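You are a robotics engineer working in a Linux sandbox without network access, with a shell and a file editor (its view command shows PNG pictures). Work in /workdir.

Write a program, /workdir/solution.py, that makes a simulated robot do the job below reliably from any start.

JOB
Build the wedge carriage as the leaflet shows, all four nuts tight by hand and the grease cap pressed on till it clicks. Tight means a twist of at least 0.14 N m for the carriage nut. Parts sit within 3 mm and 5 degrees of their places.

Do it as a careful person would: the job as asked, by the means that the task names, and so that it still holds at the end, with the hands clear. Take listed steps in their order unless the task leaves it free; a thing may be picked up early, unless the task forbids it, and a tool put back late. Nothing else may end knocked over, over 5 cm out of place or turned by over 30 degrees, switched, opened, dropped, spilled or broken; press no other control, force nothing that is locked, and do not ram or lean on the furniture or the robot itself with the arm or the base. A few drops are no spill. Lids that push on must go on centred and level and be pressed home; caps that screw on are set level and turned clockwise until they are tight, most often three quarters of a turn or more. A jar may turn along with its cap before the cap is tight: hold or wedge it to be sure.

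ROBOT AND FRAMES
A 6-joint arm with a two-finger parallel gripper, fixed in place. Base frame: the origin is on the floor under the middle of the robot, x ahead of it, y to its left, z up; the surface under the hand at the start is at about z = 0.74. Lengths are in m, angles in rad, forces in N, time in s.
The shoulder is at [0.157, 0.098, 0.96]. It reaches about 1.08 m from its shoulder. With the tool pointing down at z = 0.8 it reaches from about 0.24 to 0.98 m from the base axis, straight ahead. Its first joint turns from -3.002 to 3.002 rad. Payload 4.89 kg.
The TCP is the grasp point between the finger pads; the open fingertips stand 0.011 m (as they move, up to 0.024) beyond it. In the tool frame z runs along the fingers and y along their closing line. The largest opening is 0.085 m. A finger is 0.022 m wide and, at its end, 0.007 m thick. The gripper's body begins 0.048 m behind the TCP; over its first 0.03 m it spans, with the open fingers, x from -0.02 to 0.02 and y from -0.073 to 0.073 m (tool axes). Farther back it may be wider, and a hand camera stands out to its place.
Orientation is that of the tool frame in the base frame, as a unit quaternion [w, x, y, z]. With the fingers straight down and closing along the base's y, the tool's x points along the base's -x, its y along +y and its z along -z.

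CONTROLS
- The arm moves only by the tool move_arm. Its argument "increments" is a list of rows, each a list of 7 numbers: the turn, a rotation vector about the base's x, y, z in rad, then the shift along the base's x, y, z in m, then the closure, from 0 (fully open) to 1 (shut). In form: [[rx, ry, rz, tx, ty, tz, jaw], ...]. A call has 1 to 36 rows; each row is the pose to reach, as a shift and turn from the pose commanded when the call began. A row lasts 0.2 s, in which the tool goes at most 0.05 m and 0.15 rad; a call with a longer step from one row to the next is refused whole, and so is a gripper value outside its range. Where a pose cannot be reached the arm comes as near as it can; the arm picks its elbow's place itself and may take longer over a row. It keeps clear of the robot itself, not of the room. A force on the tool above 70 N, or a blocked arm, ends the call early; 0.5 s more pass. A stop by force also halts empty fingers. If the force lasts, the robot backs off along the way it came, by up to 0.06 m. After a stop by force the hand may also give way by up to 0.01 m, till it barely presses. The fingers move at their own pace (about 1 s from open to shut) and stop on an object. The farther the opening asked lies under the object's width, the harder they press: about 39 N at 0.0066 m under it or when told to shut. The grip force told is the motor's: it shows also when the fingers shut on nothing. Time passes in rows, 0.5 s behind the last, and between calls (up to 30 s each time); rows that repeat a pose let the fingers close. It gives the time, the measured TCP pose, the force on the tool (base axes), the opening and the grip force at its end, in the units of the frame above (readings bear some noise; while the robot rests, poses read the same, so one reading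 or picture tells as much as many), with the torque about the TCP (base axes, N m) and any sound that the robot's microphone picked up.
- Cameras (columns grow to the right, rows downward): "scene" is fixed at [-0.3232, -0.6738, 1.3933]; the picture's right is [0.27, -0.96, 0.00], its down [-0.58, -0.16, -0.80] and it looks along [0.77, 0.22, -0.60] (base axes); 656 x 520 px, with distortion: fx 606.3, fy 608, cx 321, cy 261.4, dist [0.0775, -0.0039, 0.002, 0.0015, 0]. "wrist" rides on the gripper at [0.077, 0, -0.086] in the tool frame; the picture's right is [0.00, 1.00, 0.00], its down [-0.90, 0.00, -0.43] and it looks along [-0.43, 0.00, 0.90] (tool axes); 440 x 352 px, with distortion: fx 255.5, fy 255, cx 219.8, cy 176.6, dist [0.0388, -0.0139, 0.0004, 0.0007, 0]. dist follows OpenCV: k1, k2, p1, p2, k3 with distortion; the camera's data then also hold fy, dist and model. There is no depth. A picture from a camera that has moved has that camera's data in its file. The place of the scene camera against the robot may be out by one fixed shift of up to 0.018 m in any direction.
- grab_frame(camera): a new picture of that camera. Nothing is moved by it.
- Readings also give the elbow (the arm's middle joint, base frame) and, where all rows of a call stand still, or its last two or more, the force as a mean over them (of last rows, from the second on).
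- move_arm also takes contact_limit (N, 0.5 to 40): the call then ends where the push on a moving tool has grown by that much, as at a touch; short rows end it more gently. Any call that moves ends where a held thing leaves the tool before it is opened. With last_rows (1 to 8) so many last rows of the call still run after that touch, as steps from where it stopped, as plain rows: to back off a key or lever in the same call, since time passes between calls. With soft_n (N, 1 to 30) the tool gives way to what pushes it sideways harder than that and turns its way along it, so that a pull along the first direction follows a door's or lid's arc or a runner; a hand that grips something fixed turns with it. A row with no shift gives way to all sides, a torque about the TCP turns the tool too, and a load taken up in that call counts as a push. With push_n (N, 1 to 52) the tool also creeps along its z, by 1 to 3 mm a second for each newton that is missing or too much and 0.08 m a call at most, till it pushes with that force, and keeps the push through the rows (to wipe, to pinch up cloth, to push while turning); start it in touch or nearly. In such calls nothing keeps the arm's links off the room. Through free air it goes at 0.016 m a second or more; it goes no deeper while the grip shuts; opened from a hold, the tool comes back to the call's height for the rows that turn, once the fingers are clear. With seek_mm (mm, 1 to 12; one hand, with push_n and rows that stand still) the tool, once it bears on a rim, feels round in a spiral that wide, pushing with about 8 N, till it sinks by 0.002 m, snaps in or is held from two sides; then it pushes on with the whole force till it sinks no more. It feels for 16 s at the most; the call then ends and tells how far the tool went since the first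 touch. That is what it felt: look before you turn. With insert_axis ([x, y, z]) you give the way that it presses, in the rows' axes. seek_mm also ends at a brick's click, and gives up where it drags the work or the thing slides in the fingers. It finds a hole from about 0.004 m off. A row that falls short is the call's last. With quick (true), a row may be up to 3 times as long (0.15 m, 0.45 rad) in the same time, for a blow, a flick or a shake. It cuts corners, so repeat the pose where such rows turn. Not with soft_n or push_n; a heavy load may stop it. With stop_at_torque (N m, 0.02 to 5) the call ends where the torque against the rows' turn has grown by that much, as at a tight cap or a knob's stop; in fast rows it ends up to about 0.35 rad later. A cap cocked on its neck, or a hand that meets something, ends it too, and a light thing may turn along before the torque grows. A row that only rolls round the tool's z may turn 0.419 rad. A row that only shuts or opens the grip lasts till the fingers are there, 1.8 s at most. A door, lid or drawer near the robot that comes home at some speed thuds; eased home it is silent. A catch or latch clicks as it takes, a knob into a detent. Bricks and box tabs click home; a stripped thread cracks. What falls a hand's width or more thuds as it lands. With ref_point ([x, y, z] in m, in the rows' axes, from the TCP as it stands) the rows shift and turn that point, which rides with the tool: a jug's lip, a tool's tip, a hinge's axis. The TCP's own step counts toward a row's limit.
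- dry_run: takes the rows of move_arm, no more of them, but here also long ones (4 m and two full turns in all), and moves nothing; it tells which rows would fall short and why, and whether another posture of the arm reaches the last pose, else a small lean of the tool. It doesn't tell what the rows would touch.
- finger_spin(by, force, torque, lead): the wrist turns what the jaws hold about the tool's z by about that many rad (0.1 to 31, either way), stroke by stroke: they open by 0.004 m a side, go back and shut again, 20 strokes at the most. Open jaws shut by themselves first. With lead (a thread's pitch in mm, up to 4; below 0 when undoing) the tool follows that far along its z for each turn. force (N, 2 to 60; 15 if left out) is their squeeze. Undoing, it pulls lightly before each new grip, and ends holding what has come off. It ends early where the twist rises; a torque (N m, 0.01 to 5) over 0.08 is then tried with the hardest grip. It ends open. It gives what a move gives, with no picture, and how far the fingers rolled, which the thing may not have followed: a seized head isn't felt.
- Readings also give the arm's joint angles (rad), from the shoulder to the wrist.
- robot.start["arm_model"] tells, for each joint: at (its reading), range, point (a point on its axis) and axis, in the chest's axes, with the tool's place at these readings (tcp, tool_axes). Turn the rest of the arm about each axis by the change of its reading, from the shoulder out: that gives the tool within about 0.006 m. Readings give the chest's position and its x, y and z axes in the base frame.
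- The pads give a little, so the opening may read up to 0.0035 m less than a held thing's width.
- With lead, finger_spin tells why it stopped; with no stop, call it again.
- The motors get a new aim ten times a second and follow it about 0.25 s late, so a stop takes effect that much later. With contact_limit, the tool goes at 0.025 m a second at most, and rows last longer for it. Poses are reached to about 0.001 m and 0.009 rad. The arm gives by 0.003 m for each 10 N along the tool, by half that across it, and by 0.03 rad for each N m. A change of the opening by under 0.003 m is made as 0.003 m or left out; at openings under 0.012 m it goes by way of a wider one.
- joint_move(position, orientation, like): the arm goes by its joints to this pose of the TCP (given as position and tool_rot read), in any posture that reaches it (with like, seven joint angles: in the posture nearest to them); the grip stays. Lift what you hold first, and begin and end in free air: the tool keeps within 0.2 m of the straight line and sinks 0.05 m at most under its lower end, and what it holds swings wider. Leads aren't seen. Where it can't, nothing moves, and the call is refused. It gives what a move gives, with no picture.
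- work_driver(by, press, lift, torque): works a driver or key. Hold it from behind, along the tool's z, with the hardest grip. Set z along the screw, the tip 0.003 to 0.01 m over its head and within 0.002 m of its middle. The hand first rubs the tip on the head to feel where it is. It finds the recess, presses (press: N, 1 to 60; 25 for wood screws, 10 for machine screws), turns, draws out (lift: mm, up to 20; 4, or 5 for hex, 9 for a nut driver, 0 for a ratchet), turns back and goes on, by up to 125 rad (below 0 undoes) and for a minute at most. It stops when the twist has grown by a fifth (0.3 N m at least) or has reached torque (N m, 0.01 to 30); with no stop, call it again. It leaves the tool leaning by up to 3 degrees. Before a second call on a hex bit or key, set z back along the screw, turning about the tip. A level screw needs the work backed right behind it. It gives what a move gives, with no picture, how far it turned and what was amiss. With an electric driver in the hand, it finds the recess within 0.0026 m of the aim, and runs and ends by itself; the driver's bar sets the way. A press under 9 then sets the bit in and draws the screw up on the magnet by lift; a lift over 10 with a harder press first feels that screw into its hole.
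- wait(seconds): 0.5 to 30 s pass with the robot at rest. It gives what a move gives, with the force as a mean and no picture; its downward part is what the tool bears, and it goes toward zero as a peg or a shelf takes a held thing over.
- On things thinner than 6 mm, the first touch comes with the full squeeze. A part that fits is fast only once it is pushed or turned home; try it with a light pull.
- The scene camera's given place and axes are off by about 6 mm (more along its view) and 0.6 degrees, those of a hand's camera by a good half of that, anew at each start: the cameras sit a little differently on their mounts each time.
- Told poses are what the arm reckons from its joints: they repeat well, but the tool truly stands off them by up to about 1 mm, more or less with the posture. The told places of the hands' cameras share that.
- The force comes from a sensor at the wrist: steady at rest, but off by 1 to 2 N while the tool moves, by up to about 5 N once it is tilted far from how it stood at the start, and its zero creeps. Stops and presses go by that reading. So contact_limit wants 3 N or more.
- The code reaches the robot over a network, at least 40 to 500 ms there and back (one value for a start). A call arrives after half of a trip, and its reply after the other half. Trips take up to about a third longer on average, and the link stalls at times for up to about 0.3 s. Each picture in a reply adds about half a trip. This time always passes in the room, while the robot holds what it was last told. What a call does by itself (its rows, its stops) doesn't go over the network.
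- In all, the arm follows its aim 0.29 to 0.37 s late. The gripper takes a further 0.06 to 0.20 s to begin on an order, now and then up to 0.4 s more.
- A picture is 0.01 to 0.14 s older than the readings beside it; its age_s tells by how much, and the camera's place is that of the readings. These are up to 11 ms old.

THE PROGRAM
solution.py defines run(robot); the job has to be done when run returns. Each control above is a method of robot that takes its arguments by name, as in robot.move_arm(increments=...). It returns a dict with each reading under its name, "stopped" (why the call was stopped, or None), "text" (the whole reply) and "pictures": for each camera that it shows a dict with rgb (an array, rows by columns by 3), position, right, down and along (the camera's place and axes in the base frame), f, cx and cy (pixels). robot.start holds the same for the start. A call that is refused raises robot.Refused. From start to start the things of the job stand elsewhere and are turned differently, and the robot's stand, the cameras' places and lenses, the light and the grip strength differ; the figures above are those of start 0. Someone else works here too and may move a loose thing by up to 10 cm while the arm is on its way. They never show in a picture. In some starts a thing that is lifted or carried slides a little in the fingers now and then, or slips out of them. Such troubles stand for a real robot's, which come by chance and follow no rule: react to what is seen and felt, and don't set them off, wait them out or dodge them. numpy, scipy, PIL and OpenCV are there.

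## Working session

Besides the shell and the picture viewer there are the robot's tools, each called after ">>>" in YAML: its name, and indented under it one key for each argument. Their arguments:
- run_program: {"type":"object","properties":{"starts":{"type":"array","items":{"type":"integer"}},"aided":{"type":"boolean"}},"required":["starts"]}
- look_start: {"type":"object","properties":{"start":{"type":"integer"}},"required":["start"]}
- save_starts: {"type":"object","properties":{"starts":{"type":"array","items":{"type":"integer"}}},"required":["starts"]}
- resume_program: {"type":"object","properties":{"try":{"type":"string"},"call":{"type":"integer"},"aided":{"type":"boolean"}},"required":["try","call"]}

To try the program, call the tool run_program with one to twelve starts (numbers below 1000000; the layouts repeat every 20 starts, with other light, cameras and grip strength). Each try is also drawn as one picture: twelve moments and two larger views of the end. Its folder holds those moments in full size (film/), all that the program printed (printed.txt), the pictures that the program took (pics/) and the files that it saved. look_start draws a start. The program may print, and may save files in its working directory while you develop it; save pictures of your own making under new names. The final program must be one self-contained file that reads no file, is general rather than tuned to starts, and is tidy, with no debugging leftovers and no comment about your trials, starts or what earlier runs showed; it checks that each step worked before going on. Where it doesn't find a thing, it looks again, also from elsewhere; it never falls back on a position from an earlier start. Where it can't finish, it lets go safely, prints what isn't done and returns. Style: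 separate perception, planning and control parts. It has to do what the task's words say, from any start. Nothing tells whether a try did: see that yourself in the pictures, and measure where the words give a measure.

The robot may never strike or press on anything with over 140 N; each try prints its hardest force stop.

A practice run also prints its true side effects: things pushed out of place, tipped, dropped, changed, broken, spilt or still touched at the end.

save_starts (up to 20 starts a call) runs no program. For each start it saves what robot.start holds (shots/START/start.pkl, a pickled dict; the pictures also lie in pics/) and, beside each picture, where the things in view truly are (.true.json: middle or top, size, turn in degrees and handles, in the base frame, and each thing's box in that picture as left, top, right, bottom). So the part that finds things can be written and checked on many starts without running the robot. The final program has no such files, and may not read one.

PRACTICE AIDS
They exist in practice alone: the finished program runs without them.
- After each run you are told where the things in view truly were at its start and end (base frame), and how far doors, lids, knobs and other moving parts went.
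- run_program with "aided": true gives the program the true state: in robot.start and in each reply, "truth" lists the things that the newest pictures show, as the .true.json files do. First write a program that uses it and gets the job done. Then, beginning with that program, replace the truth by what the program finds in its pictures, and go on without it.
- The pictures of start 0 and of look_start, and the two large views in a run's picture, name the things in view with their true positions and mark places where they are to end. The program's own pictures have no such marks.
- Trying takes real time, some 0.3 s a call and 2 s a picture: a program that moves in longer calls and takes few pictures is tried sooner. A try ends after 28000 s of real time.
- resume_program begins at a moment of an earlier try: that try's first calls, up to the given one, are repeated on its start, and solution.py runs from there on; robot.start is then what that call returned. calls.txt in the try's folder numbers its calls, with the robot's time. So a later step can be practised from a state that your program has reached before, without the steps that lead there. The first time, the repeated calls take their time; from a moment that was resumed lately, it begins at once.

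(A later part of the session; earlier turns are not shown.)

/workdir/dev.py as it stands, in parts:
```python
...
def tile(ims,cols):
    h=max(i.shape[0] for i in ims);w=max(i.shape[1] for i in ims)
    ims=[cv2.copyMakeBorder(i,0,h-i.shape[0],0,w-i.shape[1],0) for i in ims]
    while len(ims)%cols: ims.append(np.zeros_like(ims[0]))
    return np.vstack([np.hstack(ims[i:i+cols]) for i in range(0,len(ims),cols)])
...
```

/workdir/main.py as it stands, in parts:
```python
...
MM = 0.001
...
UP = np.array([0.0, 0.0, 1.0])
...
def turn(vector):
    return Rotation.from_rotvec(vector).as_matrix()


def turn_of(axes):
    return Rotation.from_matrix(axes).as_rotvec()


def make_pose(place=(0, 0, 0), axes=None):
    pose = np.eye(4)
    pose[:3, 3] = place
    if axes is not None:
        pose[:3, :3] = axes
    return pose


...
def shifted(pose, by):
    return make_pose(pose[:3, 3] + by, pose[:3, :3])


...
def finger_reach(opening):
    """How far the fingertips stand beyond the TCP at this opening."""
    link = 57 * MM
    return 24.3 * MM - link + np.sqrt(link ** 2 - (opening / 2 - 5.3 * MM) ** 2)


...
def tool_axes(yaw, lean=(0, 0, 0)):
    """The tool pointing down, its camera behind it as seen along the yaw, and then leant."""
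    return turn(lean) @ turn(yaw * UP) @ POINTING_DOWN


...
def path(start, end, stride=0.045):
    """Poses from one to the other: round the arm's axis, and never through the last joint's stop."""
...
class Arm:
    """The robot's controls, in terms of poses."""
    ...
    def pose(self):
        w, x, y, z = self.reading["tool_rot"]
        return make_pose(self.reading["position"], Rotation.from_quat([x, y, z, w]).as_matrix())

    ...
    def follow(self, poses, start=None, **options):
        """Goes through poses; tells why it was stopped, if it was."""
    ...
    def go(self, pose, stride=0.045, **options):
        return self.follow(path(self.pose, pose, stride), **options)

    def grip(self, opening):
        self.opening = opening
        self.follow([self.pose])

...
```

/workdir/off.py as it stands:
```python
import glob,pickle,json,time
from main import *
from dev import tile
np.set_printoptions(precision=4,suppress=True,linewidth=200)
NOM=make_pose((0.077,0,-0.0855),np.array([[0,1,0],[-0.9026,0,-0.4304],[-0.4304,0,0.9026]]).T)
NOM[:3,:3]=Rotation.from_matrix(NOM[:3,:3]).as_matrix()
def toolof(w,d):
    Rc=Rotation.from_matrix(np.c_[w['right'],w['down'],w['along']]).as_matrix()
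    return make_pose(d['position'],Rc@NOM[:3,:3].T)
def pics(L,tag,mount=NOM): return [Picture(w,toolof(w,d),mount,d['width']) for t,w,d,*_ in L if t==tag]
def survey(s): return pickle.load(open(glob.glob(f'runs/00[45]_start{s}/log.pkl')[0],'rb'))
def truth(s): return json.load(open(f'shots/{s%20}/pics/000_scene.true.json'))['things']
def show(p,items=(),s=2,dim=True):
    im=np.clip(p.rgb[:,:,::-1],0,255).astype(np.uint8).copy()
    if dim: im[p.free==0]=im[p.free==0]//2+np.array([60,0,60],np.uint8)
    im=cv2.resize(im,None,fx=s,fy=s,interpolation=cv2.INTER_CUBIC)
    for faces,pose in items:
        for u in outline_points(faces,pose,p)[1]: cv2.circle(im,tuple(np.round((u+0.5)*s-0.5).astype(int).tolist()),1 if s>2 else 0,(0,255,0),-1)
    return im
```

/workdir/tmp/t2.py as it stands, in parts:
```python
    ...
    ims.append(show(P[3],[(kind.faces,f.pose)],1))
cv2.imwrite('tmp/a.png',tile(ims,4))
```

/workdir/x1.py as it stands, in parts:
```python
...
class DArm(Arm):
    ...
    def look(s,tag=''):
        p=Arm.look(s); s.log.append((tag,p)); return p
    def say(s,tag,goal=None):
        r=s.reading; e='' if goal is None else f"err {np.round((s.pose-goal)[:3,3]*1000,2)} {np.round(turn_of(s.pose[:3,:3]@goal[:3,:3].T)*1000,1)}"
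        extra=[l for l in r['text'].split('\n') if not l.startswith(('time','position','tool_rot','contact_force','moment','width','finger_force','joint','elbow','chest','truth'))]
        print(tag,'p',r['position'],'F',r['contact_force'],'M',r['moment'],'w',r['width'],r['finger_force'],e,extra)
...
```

```bash
cd /workdir && cut -c1-260 runs/006_start0/printed.txt
```

```text
mount [ 0.0795 -0.0013 -0.0908] plate [ 0.4673 -0.3829  0.7409] -133.4972720089152 0.9623567921440261
wear pad [ 0.6853 -0.4635  0.7404] 0.97 0.97
hover p [0.6857, -0.4634, 0.7946] F [-0.9, -0.4, 0.2] M [0.08, -0.1, 0.0] w 0.0424 0.1 err [ 0.43  0.1  -0.22] [-0.2  2.  -1. ] []
down p [0.6847, -0.4636, 0.7697] F [-0.9, 0.3, -0.3] M [-0.03, -0.11, 0.01] w 0.0424 0.0 err [-0.57 -0.1  -0.12] [-0.2  2.  -1. ] []
down2 p [0.6858, -0.4633, 0.7697] F [-0.8, -0.7, -0.1] M [0.11, -0.11, 0.0] w 0.0424 0.1 err [ 0.53  0.2  -0.12] [-0.2  2.  -1. ] []
grip p [0.6858, -0.4632, 0.7698] F [-0.3, 0.3, -0.2] M [-0.03, 0.0, 0.0] w 0.03 37.4 err [ 0.53  0.3  -0.02] [ 0.9 -7.9 -1. ] ['mean force: [-0.4, 0.1, -0.21]']
lifted p [0.6853, -0.4641, 0.8698] F [0.2, -0.2, 0.1] M [0.03, 0.04, -0.01] w 0.03 37.7  []
in hand [-0.4717 -0.0354  0.2105] [ 0.1336 -0.0645  0.8597] [ 0.817  -0.147  29.4391] 0.93 0.69
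hov p [0.5175, -0.3317, 0.7902] F [0.2, -0.3, -0.2] M [0.04, 0.03, 0.01] w 0.03 37.4 err [ 0.08 -0.44 -0.1 ] [-3.   3.3  6.6] []
hov p [0.5176, -0.3315, 0.7907] F [0.5, 0.1, -0.7] M [-0.02, 0.09, 0.0] w 0.03 37.7 err [ 0.18 -0.24  0.4 ] [ 1.5 -7.1 -2.3] []
touch p [0.5173, -0.3314, 0.7837] F [0.0, -0.1, -0.4] M [0.02, 0.02, 0.0] w 0.03 37.1 err [-0.12 -0.14  3.4 ] [-3.  -7.4 -2.3] ["stopped in row 5: the force on the tool changed by as much as was asked; the commanded pose now lies on the row's line, as far alon
open p [0.5174, -0.3315, 0.7842] F [-0.1, -0.7, -0.3] M [0.11, -0.01, -0.01] w 0.038 0.1 err [-0.02 -0.24  3.9 ] [ 3.3  3.  -2.3] ['mean force: [-0.41, -0.2, -0.4]']
wear pad [ 0.9046 -0.2617  0.74  ] 0.97 0.97
hover p [0.9042, -0.2615, 0.7942] F [-0.6, -0.6, -0.4] M [0.09, -0.07, 0.0] w 0.0424 0.0 err [-0.44  0.21 -0.24] [ 7.2  0.8 -2.5] []
down p [0.9046, -0.2616, 0.7692] F [-0.5, 0.8, 0.0] M [-0.11, -0.07, 0.01] w 0.0424 0.0 err [-0.04  0.11 -0.24] [-0.9 -1.8 -2.5] []
down2 p [0.905, -0.2626, 0.7699] F [0.3, 0.6, 1.1] M [-0.07, 0.04, 0.01] w 0.0424 0.0 err [ 0.36 -0.89  0.46] [-5.3  2.8  4.6] []
grip p [0.9049, -0.2617, 0.7699] F [-0.9, 0.0, 1.9] M [-0.08, -0.18, -0.01] w 0.03 37.6 err [0.26 0.01 0.46] [-3.5  1.8  4.6] ['mean force: [-0.16, 0.25, 1.83]']
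lifted p [0.9041, -0.2617, 0.8704] F [-1.4, 0.3, -0.8] M [-0.03, -0.2, -0.01] w 0.03 37.7  []
in hand [ 0.6674  0.0322 -0.0574] [-5.0937  1.1265 -3.121 ] [ 0.2031 -0.1128 29.9328] 0.95 0.68
hov p [0.4182, -0.4354, 0.791] F [-0.3, -0.2, -0.2] M [0.04, -0.03, 0.02] w 0.03 37.9 err [ 0.34 -0.1   0.21] [ 3.7 -1.5 -1.7] []
hov p [0.4182, -0.4356, 0.7911] F [-0.1, -0.1, -0.2] M [0.03, -0.01, 0.01] w 0.03 37.4 err [ 0.34 -0.3   0.31] [ 3.7 -1.5 -1.7] []
touch p [0.4183, -0.4356, 0.7869] F [0.2, -0.1, -1.5] M [0.03, -0.17, -0.07] w 0.03 37.1 err [ 0.44 -0.3   6.11] [-4.1  5.9 -3.5] ["stopped in row 5: the force on the tool changed by as much as was asked; the commanded pose now lies on the row's line, as far a
open p [0.417, -0.4361, 0.7871] F [-0.9, 0.2, -0.2] M [-0.02, -0.12, 0.0] w 0.038 0.0 err [-0.86 -0.8   6.31] [-1.5  7.1  7.3] ['mean force: [-0.75, 0.12, -0.39]']
dowel pin [ 0.4557 -0.2251  0.7399] 0.88 0.88
hover p [0.4555, -0.2251, 0.8056] F [-1.0, -1.0, -1.3] M [0.15, -0.13, 0.0] w 0.0217 0.0 err [-0.19  0.03  0.39] [ 4.2  4.7 -1.1] []
down p [0.4556, -0.225, 0.7797] F [-0.9, 0.1, 0.1] M [-0.02, -0.12, 0.01] w 0.0217 0.0 err [-0.09  0.13 -0.51] [-2.1  5.2 -1.1] []
down2 p [0.4555, -0.225, 0.7806] F [-0.8, -0.3, 0.8] M [0.03, -0.1, 0.01] w 0.022 0.0 err [-0.19  0.13  0.39] [ 0.3 -4.5 -1.1] []
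grip p [0.4556, -0.225, 0.7804] F [-0.6, 0.0, 0.4] M [0.0, -0.07, 0.01] w 0.0101 34.7 err [-0.09  0.13  0.19] [ 0.3 -4.5 -1.1] ['mean force: [-0.73, 0.01, 0.42]']
lifted p [0.455, -0.225, 0.8692] F [-0.8, -0.4, -0.4] M [0.07, -0.11, -0.01] w 0.0101 34.1  []
in hand [-0.1799  0.0343 -0.0036] [0.013  0.0437 0.    ] [-0.032  -0.1637 40.4864] 0.43 0.33
hov p [0.541, -0.3045, 0.8004] F [-0.4, -0.3, -0.5] M [0.05, -0.04, 0.01] w 0.0101 34.5 err [-0.58  0.09  0.05] [2.  6.  3.5] []
hov p [0.5422, -0.3041, 0.8005] F [-0.3, -0.2, 0.0] M [0.03, -0.02, 0.01] w 0.0101 34.2 err [0.62 0.49 0.15] [-6.   4.  -4.5] []
touch p [0.5417, -0.3051, 0.7947] F [-2.0, -0.1, -0.9] M [-0.02, 0.0, 0.01] w 0.0101 34.6 err [ 0.12 -0.51 10.35] [ 4.  -2.  -6.5] ["stopped in row 5: the force on the tool changed by as much as was asked; the commanded pose now lies on the row's line, as far 
seek p [0.541, -0.3049, 0.7867] F [0.6, -0.8, 1.4] M [-0.01, 0.01, 0.04] w 0.0101 34.6 err [-0.58 -0.31  2.35] [ -1.9 -22.    1.5] ['mean force: [-1.09, 0.38, 10.2]', 'the tool went since the first touch: [-0.0004, 0.0004, -0.0079]', 'stopped in row 3: it sank
open p [0.541, -0.3048, 0.7867] F [0.1, 0.2, 1.0] M [-0.01, 0.02, 0.01] w 0.0156 0.0 err [-0.58 -0.21  2.35] [ -1.9 -22.    1.5] ['mean force: [0.25, 0.01, 1.06]']
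dowel pin [ 0.1595 -0.7482  0.74  ] 0.92 0.92
hover p [0.1593, -0.7481, 0.8048] F [-0.6, 0.1, -0.6] M [-0.01, -0.06, 0.0] w 0.022 0.1 err [-0.19  0.07 -0.52] [ 2.9 -3.4  0.7] []
down p [0.1593, -0.7482, 0.7808] F [-1.1, 0.2, -0.2] M [-0.03, -0.14, 0.01] w 0.022 0.0 err [-0.19 -0.03  0.48] [ 0.5  6.3 -1.1] []
down2 p [0.1596, -0.7482, 0.7798] F [-1.1, 1.0, 0.4] M [-0.13, -0.13, 0.01] w 0.022 0.1 err [ 0.11 -0.03 -0.52] [-6.  -4.   0.7] []
grip p [0.1597, -0.7483, 0.7799] F [-1.0, 0.7, 0.6] M [-0.09, -0.12, 0.01] w 0.0101 34.9 err [ 0.21 -0.13 -0.42] [-6.  -4.  -1.1] ['mean force: [-1.0, 0.87, 0.42]']
lifted p [0.1596, -0.7482, 0.8705] F [-1.3, -0.1, -0.5] M [0.04, -0.17, 0.0] w 0.0101 35.2  []
in hand [-0.3061 -0.0799 -0.0217] [ 0.0188 -6.6297  0.    ] [ 0.5261 -0.0071 39.8742] 1.0 0.33
hov p [0.3937, -0.4619, 0.8003] F [-1.2, 0.5, 0.1] M [-0.08, -0.16, 0.02] w 0.0101 34.9 err [ 0.24 -0.63  0.56] [-4.   8.  -2.5] []
hov p [0.3931, -0.4615, 0.7993] F [-1.7, 0.0, 0.1] M [0.01, -0.23, 0.01] w 0.0101 34.8 err [-0.36 -0.23 -0.44] [ 0.  -6.   5.5] []
touch p [0.3929, -0.4615, 0.7945] F [-0.4, -0.3, 0.7] M [0.07, 0.02, 0.02] w 0.0101 35.1 err [-0.56 -0.23 10.76] [ 2.  -6.   5.5] ["stopped in row 5: the force on the tool changed by as much as was asked; the commanded pose now lies on the row's line, as far a
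seek p [0.3921, -0.4615, 0.7868] F [-1.0, 0.0, 1.5] M [-0.05, -0.19, 0.01] w 0.0101 34.3 err [-1.36 -0.23  3.06] [  2.1 -12.    5.5] ['mean force: [-1.11, 0.62, 10.03]', 'the tool went since the first touch: [-0.0007, 0.0001, -0.0076]', 'stopped in row 3: it s
open p [0.3921, -0.4615, 0.7868] F [-1.1, 0.2, -0.2] M [-0.01, -0.14, 0.01] w 0.0156 0.0 err [-1.36 -0.23  3.06] [  2.1 -12.    5.5] ['mean force: [-1.16, -0.06, -0.27]']
```

```bash
cd /workdir && cat > solution.py <<'E'
import sys; sys.path.insert(0,'/workdir')
from x1 import *
def run(robot):
    a=DArm(robot)
    g=make_pose((0.40,-0.53,0.80),tool_axes(-0.8)); a.opening=0.01
    g=make_pose((0.56,-0.15,0.80),tool_axes(-0.8))
    cmd=a.pose; a.follow(path(cmd,g),cmd); cmd=g
    def step(d,r=(0,0,0),rows=1,tag='',**kw):
        nonlocal cmd
        n=make_pose(cmd[:3,3]+np.array(d)*MM,turn(np.array(r)*MM)@cmd[:3,:3]); a.follow([n]*rows,cmd,**kw); cmd=n
        t=Arm.look(a).tool
        print(tag,d,r,'err',np.round((t-cmd)[:3,3]*1000,1),np.round(turn_of(t[:3,:3]@cmd[:3,:3].T)*1000,1),'rel',np.round((t-g)[:3,3]*1000,1),np.round(turn_of(t[:3,:3]@g[:3,:3].T)*1000,1),a.reading['joint angles'],a.reading['time'])
    for k in range(3): step((0,0,0))
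    for k in range(6): step((0.2,0,0))
    for k in range(8): step((-0.2,0,0))
    for k in range(3): step((0,0,0),rows=5)
    for k in range(4): step((0,0,0),(2,0,0))
    for k in range(6): step((0,0,0),(-2,0,0))
    for k in range(3):
        step((0,0,10)); step((0,0,-10)); step((0,0,0))
    for k in range(2):
        step((0,0,10),rows=6); step((0,0,-10),rows=6)
    for op,lim,stride in ((0.0,5,0.003),(0.0,10,0.003),(0.0,5,0.001),(0.0,20,0.001),(0.03,5,0.001),(0.06,5,0.001),(0.085,5,0.001)):
        a.opening=op; a.go(make_pose((0.56,-0.15,0.745+finger_reach(op)+0.003),tool_axes(-0.8))); a.grip(op)
        a.go(shifted(a.pose,-UP*0.014),stride,contact_limit=lim); a.say(f'touch {op} {lim} {stride} tip {a.pose[2,3]-finger_reach(a.width):.4f}')
        a.reading=robot.wait(seconds=0.5); a.say('   wait')
        for k in range(3):
            a.follow([shifted(a.pose,-UP*0.001)]*3); print('    ',round(a.pose[2,3]-finger_reach(a.width),4),a.force)
        a.go(shifted(a.pose,UP*0.02))
E
```

```text
(no output)
```

>>> run_program:
  starts: [0]

```text
start 0: the program ran to its end; ended at 145 s after 143 calls; force stops 0; side effects: none; picture: runs/007_start0/film.png
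truly, at the start (base frame, m): carriage plate middle [0.486, -0.4, 0.769], turned -134.0 degrees; wear pad middle [0.686, -0.463, 0.746], turned -77.0 degrees; dowel pin middle [0.456, -0.226, 0.754], turned -49.0 degrees; brass shim middle [0.32, -0.695, 0.763], turned -45.0 degrees; spacer bar middle [0.65, -0.301, 0.749], turned -136.0 degrees; keeper bar middle [0.652, -0.187, 0.745], turned -156.0 degrees; thick washer middle [0.303, -0.559, 0.764], turned -135.0 degrees; thick washer middle [0.264, -0.599, 0.764], turned -135.0 degrees; wear pad middle [0.905, -0.262, 0.746], turned -145.0 degrees; dowel pin middle [0.16, -0.749, 0.754], turned 44.0 degrees; brass shim middle [0.359, -0.733, 0.763], turned -45.0 degrees; spacer bar middle [0.793, -0.292, 0.749], turned 27.0 degrees; keeper bar middle [0.783, -0.094, 0.745], turned 37.0 degrees; thick washer middle [0.224, -0.639, 0.764], turned -135.0 degrees; thick washer middle [0.185, -0.678, 0.764], turned -135.0 degrees; flanged bush middle [0.352, -0.824, 0.751], turned 110.0 degrees
truly, at the end (base frame, m): carriage plate middle [0.486, -0.4, 0.769], turned -134.0 degrees; wear pad middle [0.686, -0.463, 0.746], turned -77.0 degrees; dowel pin middle [0.456, -0.226, 0.754], turned -49.0 degrees; brass shim middle [0.32, -0.695, 0.763], turned -45.0 degrees; spacer bar middle [0.65, -0.301, 0.749], turned -136.0 degrees; keeper bar middle [0.702, -0.208, 0.745], turned -156.0 degrees; thick washer middle [0.303, -0.559, 0.764], turned -135.0 degrees; thick washer middle [0.264, -0.599, 0.764], turned -135.0 degrees; wear pad middle [0.905, -0.262, 0.746], turned -145.0 degrees; dowel pin middle [0.16, -0.749, 0.754], turned 44.0 degrees; brass shim middle [0.359, -0.733, 0.763], turned -45.0 degrees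; spacer bar middle [0.793, -0.292, 0.749], turned 27.0 degrees; keeper bar middle [0.783, -0.094, 0.745], turned 37.0 degrees; thick washer middle [0.224, -0.639, 0.764], turned -135.0 degrees; thick washer middle [0.185, -0.678, 0.764], turned -135.0 degrees; flanged bush middle [0.352, -0.824, 0.751], turned 110.0 degrees
now lies on the row's line, as far along as the tool got"]
   wait p [0.5595, -0.1503, 0.7637] F [-0.6, -0.4, 1.1] M [0.06, -0.09, 0.01] w 0.0 30.2  ['mean force: [-0.41, -0.36, 1.05]']
     0.7396 [-1.1 -0.2  3.2]
     0.7396 [-1.6  0.   6.3]
     0.7396 [-2.1  0.6  8.4]
touch 0.0 5 0.001 tip 0.7396 p [0.5603, -0.1498, 0.7637] F [0.9, 0.4, 1.3] M [-0.06, 0.12, 0.02] w 0.0 30.0  ["stopped in row 11: the force on the tool changed by as much as was asked; the commanded pose now lies on the row's line, as far along as the tool got"]
   wait p [0.5603, -0.1498, 0.7637] F [0.7, 0.6, 0.6] M [-0.07, 0.12, 0.01] w 0.0 30.0  ['mean force: [0.48, 0.46, 0.89]']
     0.7396 [0.1 0.6 3.7]
     0.7396 [-0.4  0.8  6.1]
     0.7396 [-1.2  1.1  8.9]
touch 0.0 20 0.001 tip 0.7397 p [0.5603, -0.1502, 0.7638] F [-3.7, 1.4, 12.9] M [0.1, -0.04, -0.01] w 0.0 30.7  []
   wait p [0.5603, -0.1502, 0.7638] F [-3.8, 1.4, 12.9] M [0.11, -0.04, 0.02] w 0.0 30.0  ['mean force: [-3.82, 1.38, 12.96]']
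     0.7397 [-4.5  1.6 15.5]
     0.7397 [-5.1  2.1 18.3]
     0.7397 [-5.8  2.2 20.7]
touch 0.03 5 0.001 tip 0.7399 p [0.5601, -0.1503, 0.7634] F [0.3, -0.1, 1.1] M [-0.02, 0.05, 0.02] w 0.03 0.0  ["stopped in row 13: the force on the tool changed by as much as was asked; the commanded pose now lies on the row's line, as far along as the tool got"]
   wait p [0.5601, -0.1502, 0.7634] F [0.3, -0.1, 0.9] M [0.0, 0.07, 0.02] w 0.03 0.0  ['mean force: [0.23, -0.14, 0.93]']
     0.7399 [0.1 0.1 3.6]
     0.7398 [-0.3  0.5  5.9]
     0.7398 [-0.6  1.3  8.8]
touch 0.06 5 0.001 tip 0.7404 p [0.5603, -0.1503, 0.7591] F [-1.0, 0.4, 1.0] M [-0.07, -0.13, 0.01] w 0.06 0.3  ["stopped in row 13: the force on the tool changed by as much as was asked; the commanded pose now lies on the row's line, as far along as the tool got"]
   wait p [0.5603, -0.1503, 0.7591] F [-0.7, 0.4, 1.0] M [-0.09, -0.1, 0.01] w 0.06 0.1  ['mean force: [-0.96, 0.29, 0.9]']
     0.7403 [-1.7  0.5  2.7]
     0.7401 [-2.   1.3  5.3]
     0.7402 [-2.5  1.7  8.1]
touch 0.085 5 0.001 tip 0.7405 p [0.5603, -0.15, 0.7509] F [-0.5, -0.2, 1.7] M [0.05, -0.04, 0.0] w 0.0851 0.5  ["stopped in row 12: the force on the tool changed by as much as was asked; the commanded pose now lies on the row's line, as far along as the tool got"]
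   wait p [0.5603, -0.15, 0.7509] F [-0.5, -0.1, 1.4] M [0.07, -0.03, 0.01] w 0.0851 0.0  ['mean force: [-0.41, 0.01, 1.51]']
     0.7403 [-0.3  0.3  3. ]
     0.7404 [-1.1 -0.2  6. ]
     0.7403 [-1.5  0.5  8.8]
```

```bash
cd /workdir && cut -c1-200 runs/007_start0/printed.txt | head -52
```

```text
 (0, 0, 0) (0, 0, 0) err [0.2 0.  0. ] [-0.8  3.7 -1.8] rel [0.2 0.  0. ] [-0.8  3.7 -1.8] [-0.55, 0.398, 0.0, 2.084, 2.48, 1.573, 0.251] 3.1
 (0, 0, 0) (0, 0, 0) err [ 0.2 -0.1  0. ] [-0.8  3.7 -1.8] rel [ 0.2 -0.1  0. ] [-0.8  3.7 -1.8] [-0.55, 0.398, 0.0, 2.082, 2.48, 1.573, 0.251] 4.4
 (0, 0, 0) (0, 0, 0) err [ 0.2 -0.1  0. ] [-0.8  3.7 -1.8] rel [ 0.2 -0.1  0. ] [-0.8  3.7 -1.8] [-0.55, 0.398, 0.0, 2.084, 2.48, 1.573, 0.251] 5.6
 (0.2, 0, 0) (0, 0, 0) err [ 0.  -0.1  0. ] [-0.8  3.7 -1.8] rel [ 0.2 -0.1  0. ] [-0.8  3.7 -1.8] [-0.55, 0.398, 0.0, 2.082, 2.48, 1.573, 0.251] 6.9
 (0.2, 0, 0) (0, 0, 0) err [-0.2 -0.1  0. ] [-0.8  3.7 -1.8] rel [ 0.2 -0.1  0. ] [-0.8  3.7 -1.8] [-0.55, 0.398, 0.0, 2.082, 2.48, 1.573, 0.251] 8.1
 (0.2, 0, 0) (0, 0, 0) err [-0.4 -0.1  0. ] [-0.8  3.7 -1.8] rel [ 0.2 -0.1  0. ] [-0.8  3.7 -1.8] [-0.55, 0.398, 0.0, 2.084, 2.48, 1.573, 0.251] 9.4
 (0.2, 0, 0) (0, 0, 0) err [0.4 0.4 0. ] [-0.8  3.7 -1.8] rel [1.2 0.4 0. ] [-0.8  3.7 -1.8] [-0.548, 0.4, 0.0, 2.08, 2.478, 1.573, 0.253] 10.6
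 (0.2, 0, 0) (0, 0, 0) err [0.2 0.4 0. ] [-0.8  3.7 -1.8] rel [1.2 0.4 0. ] [-0.8  3.7 -1.8] [-0.548, 0.4, 0.0, 2.08, 2.478, 1.573, 0.253] 11.9
 (0.2, 0, 0) (0, 0, 0) err [0.  0.4 0. ] [-0.8  3.7 -1.8] rel [1.2 0.4 0. ] [-0.8  3.7 -1.8] [-0.548, 0.4, 0.0, 2.08, 2.478, 1.573, 0.253] 13.1
 (-0.2, 0, 0) (0, 0, 0) err [0.2 0.4 0. ] [-0.8  3.7 -1.8] rel [1.2 0.4 0. ] [-0.8  3.7 -1.8] [-0.548, 0.4, 0.0, 2.08, 2.478, 1.573, 0.253] 14.4
 (-0.2, 0, 0) (0, 0, 0) err [0.4 0.4 0. ] [-0.8  3.7 -1.8] rel [1.2 0.4 0. ] [-0.8  3.7 -1.8] [-0.548, 0.4, 0.0, 2.08, 2.478, 1.573, 0.253] 15.6
 (-0.2, 0, 0) (0, 0, 0) err [0.6 0.4 0. ] [-0.8  3.7 -1.8] rel [1.2 0.4 0. ] [-0.8  3.7 -1.8] [-0.548, 0.4, 0.0, 2.08, 2.478, 1.573, 0.253] 16.9
 (-0.2, 0, 0) (0, 0, 0) err [ 0.1  0.2 -0.2] [-0.7  3.6 -1.3] rel [ 0.5  0.2 -0.2] [-0.7  3.6 -1.3] [-0.55, 0.4, 0.0, 2.082, 2.48, 1.573, 0.251] 18.1
 (-0.2, 0, 0) (0, 0, 0) err [ 0.   0.  -0.2] [-0.8  3.7 -1.5] rel [ 0.2  0.  -0.2] [-0.8  3.7 -1.5] [-0.55, 0.398, 0.0, 2.082, 2.48, 1.573, 0.251] 19.4
 (-0.2, 0, 0) (0, 0, 0) err [ 0.2  0.  -0.2] [-0.8  3.7 -1.5] rel [ 0.2  0.  -0.2] [-0.8  3.7 -1.5] [-0.55, 0.398, 0.0, 2.082, 2.48, 1.573, 0.251] 20.6
 (-0.2, 0, 0) (0, 0, 0) err [ 0.4  0.  -0.2] [-0.8  3.7 -1.5] rel [ 0.2  0.  -0.2] [-0.8  3.7 -1.5] [-0.55, 0.398, 0.0, 2.082, 2.48, 1.573, 0.251] 21.8
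 (-0.2, 0, 0) (0, 0, 0) err [ 0.6  0.  -0.2] [-0.8  3.7 -1.5] rel [ 0.2  0.  -0.2] [-0.8  3.7 -1.5] [-0.55, 0.398, 0.0, 2.082, 2.48, 1.573, 0.251] 23.1
 (0, 0, 0) (0, 0, 0) err [ 0.6  0.  -0.2] [-0.8  3.7 -1.5] rel [ 0.2  0.  -0.2] [-0.8  3.7 -1.5] [-0.55, 0.398, 0.0, 2.082, 2.48, 1.573, 0.251] 25.3
 (0, 0, 0) (0, 0, 0) err [ 0.6  0.  -0.2] [-0.8  3.7 -1.5] rel [ 0.2  0.  -0.2] [-0.8  3.7 -1.5] [-0.55, 0.398, 0.0, 2.082, 2.48, 1.573, 0.251] 27.4
 (0, 0, 0) (0, 0, 0) err [ 0.6  0.  -0.2] [-0.8  3.7 -1.5] rel [ 0.2  0.  -0.2] [-0.8  3.7 -1.5] [-0.55, 0.398, 0.0, 2.084, 2.48, 1.573, 0.251] 29.4
 (0, 0, 0) (2, 0, 0) err [ 0.6  0.  -0.2] [-2.8  3.7 -1.5] rel [ 0.2  0.  -0.2] [-0.8  3.7 -1.5] [-0.55, 0.398, 0.0, 2.082, 2.48, 1.573, 0.251] 30.7
 (0, 0, 0) (2, 0, 0) err [ 0.6  0.  -0.2] [-4.8  3.7 -1.5] rel [ 0.2  0.  -0.2] [-0.8  3.7 -1.5] [-0.55, 0.398, 0.0, 2.082, 2.48, 1.573, 0.251] 31.9
 (0, 0, 0) (2, 0, 0) err [ 0.8 -0.1 -0.1] [ 1.5  5.6 -1.4] rel [ 0.4 -0.1 -0.1] [ 7.5  5.6 -1.4] [-0.553, 0.4, 0.0, 2.079, 2.471, 1.567, 0.248] 33.2
 (0, 0, 0) (2, 0, 0) err [ 0.7 -0.1 -0.1] [-0.6  5.9 -1.5] rel [ 0.3 -0.1 -0.1] [ 7.4  5.8 -1.5] [-0.553, 0.4, 0.0, 2.079, 2.47, 1.567, 0.248] 34.4
 (0, 0, 0) (-2, 0, 0) err [ 0.7 -0.1 -0.2] [ 1.4  5.9 -1.5] rel [ 0.3 -0.1 -0.2] [ 7.4  5.8 -1.5] [-0.553, 0.4, 0.0, 2.079, 2.47, 1.567, 0.248] 35.7
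 (0, 0, 0) (-2, 0, 0) err [ 0.7 -0.1 -0.2] [ 3.4  5.9 -1.5] rel [ 0.3 -0.1 -0.2] [ 7.4  5.8 -1.5] [-0.553, 0.4, 0.0, 2.079, 2.47, 1.567, 0.248] 36.9
 (0, 0, 0) (-2, 0, 0) err [ 0.5  0.  -0.2] [-2.9  3.5 -1.8] rel [ 0.1  0.  -0.2] [-0.9  3.5 -1.8] [-0.55, 0.398, 0.0, 2.084, 2.48, 1.573, 0.251] 38.2
 (0, 0, 0) (-2, 0, 0) err [ 0.6  0.  -0.1] [-0.8  3.3 -1.7] rel [ 0.2  0.  -0.1] [-0.8  3.3 -1.7] [-0.55, 0.398, 0.0, 2.082, 2.48, 1.573, 0.251] 39.5
 (0, 0, 0) (-2, 0, 0) err [ 0.6  0.  -0.1] [ 1.2  3.3 -1.7] rel [ 0.2  0.  -0.1] [-0.8  3.3 -1.7] [-0.55, 0.398, 0.0, 2.082, 2.48, 1.573, 0.251] 40.8
 (0, 0, 0) (-2, 0, 0) err [ 0.6  0.  -0.1] [ 3.2  3.3 -1.7] rel [ 0.2  0.  -0.1] [-0.8  3.3 -1.7] [-0.55, 0.398, 0.0, 2.082, 2.48, 1.573, 0.251] 42.0
 (0, 0, 10) (0, 0, 0) err [0.5 0.  0. ] [ 3.3  3.5 -1.7] rel [ 0.1  0.  10. ] [-0.7  3.5 -1.7] [-0.55, 0.377, 0.0, 2.077, 2.452, 1.573, 0.251] 43.3
 (0, 0, -10) (0, 0, 0) err [0.7 0.  0. ] [ 3.6  3.6 -1.2] rel [0.3 0.  0. ] [-0.4  3.6 -1.2] [-0.55, 0.398, 0.0, 2.082, 2.478, 1.573, 0.251] 44.6
 (0, 0, 0) (0, 0, 0) err [0.7 0.  0. ] [ 3.5  3.4 -1.2] rel [0.3 0.  0. ] [-0.5  3.4 -1.2] [-0.55, 0.398, 0.0, 2.082, 2.48, 1.573, 0.251] 45.8
 (0, 0, 10) (0, 0, 0) err [-0.2 -0.1 -0.4] [ 3.3  3.4 -1.7] rel [-0.6 -0.1  9.6] [-0.7  3.4 -1.7] [-0.552, 0.377, 0.0, 2.08, 2.454, 1.573, 0.25] 47.1
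 (0, 0, -10) (0, 0, 0) err [-0.2  0.   0.3] [ 3.1  3.6 -1.4] rel [-0.6  0.   0.3] [-0.9  3.6 -1.4] [-0.55, 0.396, 0.0, 2.084, 2.478, 1.573, 0.251] 48.3
 (0, 0, 0) (0, 0, 0) err [-0.2 -0.1  0.2] [ 3.   3.4 -1.3] rel [-0.6 -0.1  0.2] [-1.   3.4 -1.3] [-0.552, 0.396, 0.0, 2.084, 2.48, 1.573, 0.251] 49.6
 (0, 0, 10) (0, 0, 0) err [-0.1  0.1 -0.4] [ 3.4  3.6 -1.5] rel [-0.5  0.1  9.6] [-0.6  3.7 -1.5] [-0.552, 0.377, 0.0, 2.079, 2.454, 1.573, 0.251] 50.8
 (0, 0, -10) (0, 0, 0) err [ 0.1 -0.3  0. ] [ 3.1  4.  -1.7] rel [-0.3 -0.3  0. ] [-0.9  4.  -1.7] [-0.55, 0.398, 0.0, 2.084, 2.478, 1.573, 0.251] 52.1
 (0, 0, 0) (0, 0, 0) err [ 0.1 -0.3  0.1] [ 3.   3.8 -1.7] rel [-0.3 -0.3  0.1] [-1.   3.8 -1.7] [-0.552, 0.398, 0.0, 2.084, 2.48, 1.573, 0.251] 53.4
 (0, 0, 10) (0, 0, 0) err [ 0.2 -0.2  0.2] [ 3.3  3.3 -1.6] rel [-0.2 -0.2 10.2] [-0.7  3.3 -1.6] [-0.552, 0.375, 0.0, 2.079, 2.452, 1.573, 0.251] 55.6
 (0, 0, -10) (0, 0, 0) err [ 0.1 -0.4  0.1] [ 3.3  3.4 -1.5] rel [-0.3 -0.4  0.1] [-0.7  3.4 -1.5] [-0.552, 0.398, 0.0, 2.084, 2.48, 1.573, 0.251] 57.9
 (0, 0, 10) (0, 0, 0) err [-0.  -0.2 -0.1] [ 3.4  3.7 -1.6] rel [-0.4 -0.2  9.9] [-0.6  3.7 -1.6] [-0.552, 0.377, 0.0, 2.079, 2.452, 1.573, 0.251] 60.1
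 (0, 0, -10) (0, 0, 0) err [-0.  -0.3 -0.2] [ 3.1  3.5 -1.5] rel [-0.4 -0.3 -0.2] [-0.9  3.5 -1.5] [-0.552, 0.398, 0.0, 2.084, 2.48, 1.573, 0.251] 62.4
touch 0.0 5 0.003 tip 0.7398 p [0.5596, -0.1493, 0.7639] F [-1.1, 0.3, 0.5] M [-0.04, -0.18, 0.01] w 0.0 30.6  ["stopped in row 5: the force on the tool changed by as much as was asked; the commanded 
   wait p [0.5595, -0.1493, 0.7639] F [-1.6, 0.5, 0.1] M [-0.06, -0.23, 0.02] w 0.0 30.1  ['mean force: [-1.29, 0.31, 0.23]']
     0.7398 [-1.3  0.5  2.5]
     0.7398 [-2.   1.   5.5]
     0.7398 [-3.   1.   7.8]
touch 0.0 10 0.003 tip 0.7396 p [0.5596, -0.1503, 0.7637] F [-0.5, -0.5, 0.6] M [0.06, -0.09, 0.02] w 0.0 30.1  ["stopped in row 5: the force on the tool changed by as much as was asked; the commanded
   wait p [0.5595, -0.1503, 0.7637] F [-0.6, -0.4, 1.1] M [0.06, -0.09, 0.01] w 0.0 30.2  ['mean force: [-0.41, -0.36, 1.05]']
     0.7396 [-1.1 -0.2  3.2]
     0.7396 [-1.6  0.   6.3]
```

```bash
cd /workdir && cat > tmp/v.py <<'E'
import sys; sys.path.insert(0,'.')
from off import *
import x1
L=pickle.load(open(sys.argv[1]+'/log.pkl','rb'))
tags=sys.argv[2].split(','); s=float(sys.argv[3]); cols=int(sys.argv[4])
ims=[]
for l in L:
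    if l[0] in tags:
        im=show(l[1],[(l[2].faces,l[3])] if len(l)>2 else [],s,dim=False); cv2.putText(im,l[0],(5,20),0,0.7,(0,255,255),2); ims.append(im)
if len(sys.argv)>5: ims=eval('ims['+sys.argv[5]+']')
cv2.imwrite('tmp/a.png',tile(ims,cols))
E
python tmp/v.py runs/006_start0 held,touch,after 1.3 3
cat > solution.py <<'E'
import sys; sys.path.insert(0,'/workdir')
from x1 import *
def run(robot):
    a=DArm(robot); rng=np.random.default_rng(0)
    g=make_pose((0.47,-0.38,0.85),tool_axes(-0.8)); a.opening=0.01
    cmd=a.pose; a.follow(path(cmd,g),cmd); cmd=g
    def to(ps,**kw):
        nonlocal cmd
        a.follow(ps,cmd,**kw); cmd=ps[-1]
        t=Arm.look(a).tool
        return np.r_[(t-cmd)[:3,3],turn_of(t[:3,:3]@cmd[:3,:3].T)]*1000
    def off(p,d,r=(0,0,0)): return make_pose(p[:3,3]+np.array(d)*MM,turn(np.array(r)*MM)@p[:3,:3])
    for name,pre,kw in (('direct',[],{}),('diag3',[((3,3,3),(30,30,30))],{}),('diag3hold',[((3,3,3),(30,30,30))]*3,{}),('diag10',[((10,10,10),(60,60,60))],{}),('vert',[((0,0,10),(0,0,0))]*2,{})):
        E=[];D=[]
        for k in range(9):
            t=off(g,rng.uniform(-0.7,0.7,3),rng.uniform(-5,5,3))
            E.append(to([off(t,*p) for p in pre]+[t]))
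            if name in('diag3','direct'): D.append(to([off(t,(0,0,-3*j)) for j in (1,2,3)],contact_limit=8)-E[-1])
        print(name,'mean',np.round(np.mean(E,0),2),'std',np.round(np.std(E,0),2)); print(np.round(E,1))
        if D: print('descent change'); print(np.round(D,1))
E
```

```text
(no output)
```

View /workdir/tmp/a.png

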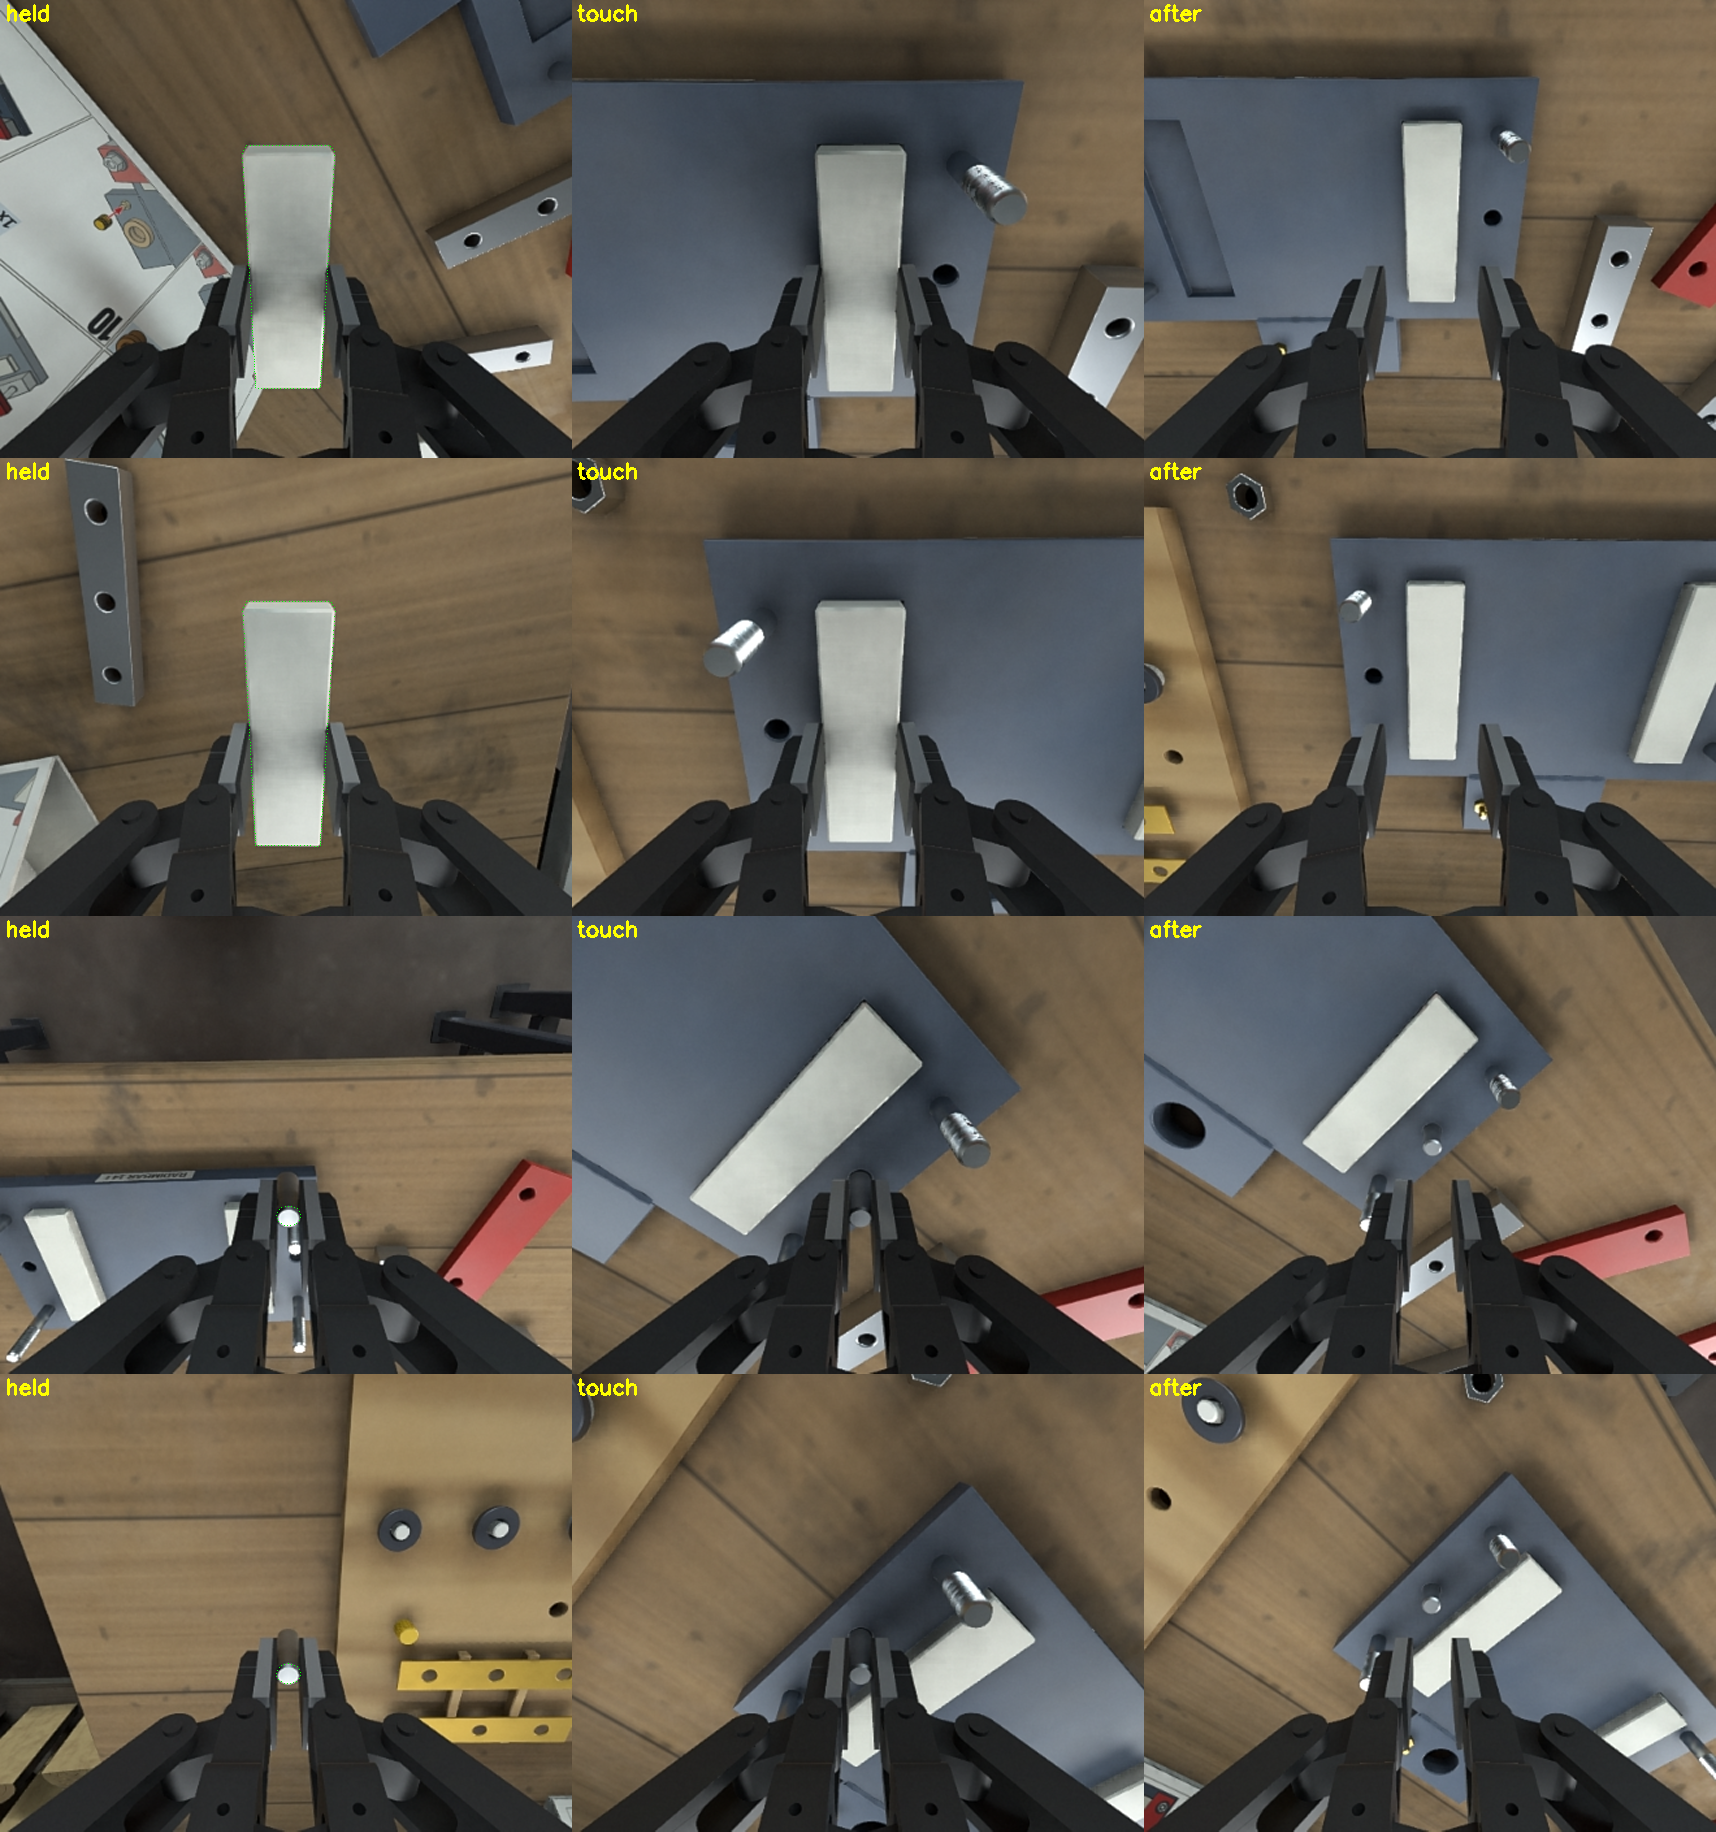

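>>> run_program:
  starts: [0]

```text
start 0: the program ran to its end; ended at 101 s after 127 calls; force stops 0; side effects: none; picture: runs/008_start0/film.png
truly, at the start (base frame, m): carriage plate middle [0.486, -0.4, 0.769], turned -134.0 degrees; wear pad middle [0.686, -0.463, 0.746], turned -77.0 degrees; dowel pin middle [0.456, -0.226, 0.754], turned -49.0 degrees; brass shim middle [0.32, -0.695, 0.763], turned -45.0 degrees; spacer bar middle [0.65, -0.301, 0.749], turned -136.0 degrees; keeper bar middle [0.652, -0.187, 0.745], turned -156.0 degrees; thick washer middle [0.303, -0.559, 0.764], turned -135.0 degrees; thick washer middle [0.264, -0.599, 0.764], turned -135.0 degrees; wear pad middle [0.905, -0.262, 0.746], turned -145.0 degrees; dowel pin middle [0.16, -0.749, 0.754], turned 44.0 degrees; brass shim middle [0.359, -0.733, 0.763], turned -45.0 degrees; spacer bar middle [0.793, -0.292, 0.749], turned 27.0 degrees; keeper bar middle [0.783, -0.094, 0.745], turned 37.0 degrees; thick washer middle [0.224, -0.639, 0.764], turned -135.0 degrees; thick washer middle [0.185, -0.678, 0.764], turned -135.0 degrees; flanged bush middle [0.352, -0.824, 0.751], turned 110.0 degrees
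truly, at the end (base frame, m): carriage plate middle [0.486, -0.4, 0.769], turned -134.0 degrees; wear pad middle [0.686, -0.463, 0.746], turned -77.0 degrees; dowel pin middle [0.456, -0.226, 0.754], turned -49.0 degrees; brass shim middle [0.32, -0.695, 0.763], turned -45.0 degrees; spacer bar middle [0.65, -0.301, 0.749], turned -136.0 degrees; keeper bar middle [0.652, -0.187, 0.745], turned -156.0 degrees; thick washer middle [0.303, -0.559, 0.764], turned -135.0 degrees; thick washer middle [0.264, -0.599, 0.764], turned -135.0 degrees; wear pad middle [0.905, -0.262, 0.746], turned -145.0 degrees; dowel pin middle [0.16, -0.749, 0.754], turned 44.0 degrees; brass shim middle [0.359, -0.733, 0.763], turned -45.0 degrees; spacer bar middle [0.793, -0.292, 0.749], turned 27.0 degrees; keeper bar middle [0.783, -0.094, 0.745], turned 37.0 degrees; thick washer middle [0.224, -0.639, 0.764], turned -135.0 degrees; thick washer middle [0.185, -0.678, 0.764], turned -135.0 degrees; flanged bush middle [0.352, -0.824, 0.751], turned 110.0 degrees
85 -0.13] std [0.27 0.21 0.2  2.6  2.33 2.7 ]
[[-0.2  0.1  0.2  1.2 -3.8  3.3]
 [-0.3  0.7 -0.1  0.6 -1.8  3.8]
 [ 0.3 -0.  -0.  -0.6  1.5 -2.1]
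 [ 0.1  0.1  0.4  0.4  3.2 -3. ]
 [-0.3  0.2  0.1  3.2 -2.6 -3.3]
 [ 0.   0.1  0.2  5.5 -1.   0.2]
 [ 0.   0.3  0.3  0.7 -3.9  0.2]
 [-0.  -0.1  0.3 -4.6 -0.4 -3. ]
 [ 0.6  0.2 -0.3 -0.7  1.3  2.7]]
descent change
[[ 0.2  0.1 -0.5 -0.3 -0.1 -0.1]
 [ 0.3 -1.   0.3 -0.1  0.  -0.4]
 [-0.1  0.2  0.3  0.3 -0.   0.2]
 [ 0.2 -0.4 -0.1 -0.1  0.3  0. ]
 [ 0.5  0.   0.4 -0.   0.   0.2]
 [-0.1 -0.1  0.2  0.1  0.2  0.1]
 [-0.1 -0.4  0.   0.3  0.1 -0. ]
 [ 0.3 -0.1 -0.2  0.1 -0.3  0.2]
 [-0.2 -0.3  0.7  0.5  0.4 -0. ]]
diag3 mean [0.29 0.12 0.59 1.4  2.16 1.54] std [0.19 0.26 0.35 1.35 2.65 1.86]
[[ 0.5  0.4  0.1  3.   6.  -0.1]
 [ 0.3  0.4  1.  -0.5  2.2  0.4]
 [ 0.4 -0.1  1.   1.2  1.   4.6]
 [ 0.4 -0.2  0.1  3.3  0.4  2.6]
 [ 0.5  0.4  0.8  2.8  5.6  0.1]
 [ 0.1 -0.1  0.9  1.  -1.2  3.6]
 [ 0.2 -0.2  0.3 -0.5 -1.6 -1.2]
 [ 0.3  0.1  0.6  1.8  4.8  3. ]
 [-0.1  0.4  0.6  0.5  2.2  1. ]]
descent change
[[ 0.4 -0.2  0.1 -0.4  0.6  0.5]
 [ 0.3 -0.7 -0.7  0.2  0.2  0. ]
 [ 0.  -0.1 -0.7 -0.   0.1  0.3]
 [-0.1  0.3  0.3  0.4  0.3 -0.3]
 [-0.1 -0.4 -0.2 -0.1  0.1 -0. ]
 [ 0.1  0.3 -0.9 -0.1  0.7  0.3]
 [-0.1  0.  -0.3  0.3  2.7  1.2]
 [ 0.1 -0.2 -0.3  0.1  0.5  0.5]
 [ 0.2 -1.  -0.2  0.1  0.6  0.3]]
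diag3hold mean [ 0.28 -0.07  0.47 -0.61  2.37  1.43] std [0.27 0.19 0.34 1.03 1.44 1.43]
[[-0.2 -0.1  1.2 -1.4  3.   0.3]
 [ 0.  -0.1  0.4  0.1  3.8  2.7]
 [ 0.6  0.1  0.7 -1.8  2.1  1.5]
 [ 0.7 -0.   0.   0.9  4.6  2.8]
 [ 0.2 -0.4  0.4 -1.1  2.6  2.4]
 [ 0.4 -0.1  0.6 -1.9  3.  -1.2]
 [ 0.5  0.3  0.3 -1.1 -0.7  2.6]
 [ 0.2 -0.2  0.3  0.1  1.8  2.2]
 [ 0.1 -0.1  0.2  0.8  1.4 -0.5]]
diag10 mean [ 0.2  -0.33  0.16  0.37  1.94  0.16] std [0.23 0.26 0.24 2.01 1.61 1.62]
[[ 0.1  0.   0.1  0.5  0.2  2.5]
 [ 0.4 -0.2 -0.2  0.3  1.7 -1.1]
 [-0.2 -0.5 -0.1 -1.8  4.4 -1. ]
 [ 0.3 -0.5  0.3  0.8  2.6  0.6]
 [ 0.  -0.8  0.1  4.1  0.1 -0.5]
 [-0.  -0.3  0.3 -0.2  3.3 -0.8]
 [ 0.5 -0.2 -0.   1.8  1.1 -1.8]
 [ 0.4 -0.4  0.5  1.3  4.   3.2]
 [ 0.4  0.1  0.5 -3.4  0.1  0.3]]
vert mean [-0.04 -0.18  0.2  -0.61  0.93  1.21] std [0.13 0.23 0.22 1.82 3.22 3.31]
[[ 0.1  0.   0.4  2.4  3.6  3.5]
 [-0.1 -0.2 -0.3 -0.9 -2.7  3.4]
 [-0.  -0.1  0.3  0.6 -3.1 -3.2]
 [-0.2 -0.5  0.  -2.9 -2.3 -5. ]
 [ 0.2  0.2  0.3 -1.8  2.8 -1.2]
 [-0.1 -0.3  0.4 -3.  -1.5  1.7]
 [ 0.   0.   0.2 -1.4  2.2  4.2]
 [-0.1 -0.1  0.1 -0.4  2.6  2.7]
 [-0.1 -0.6  0.3  1.9  6.6  4.8]]
```

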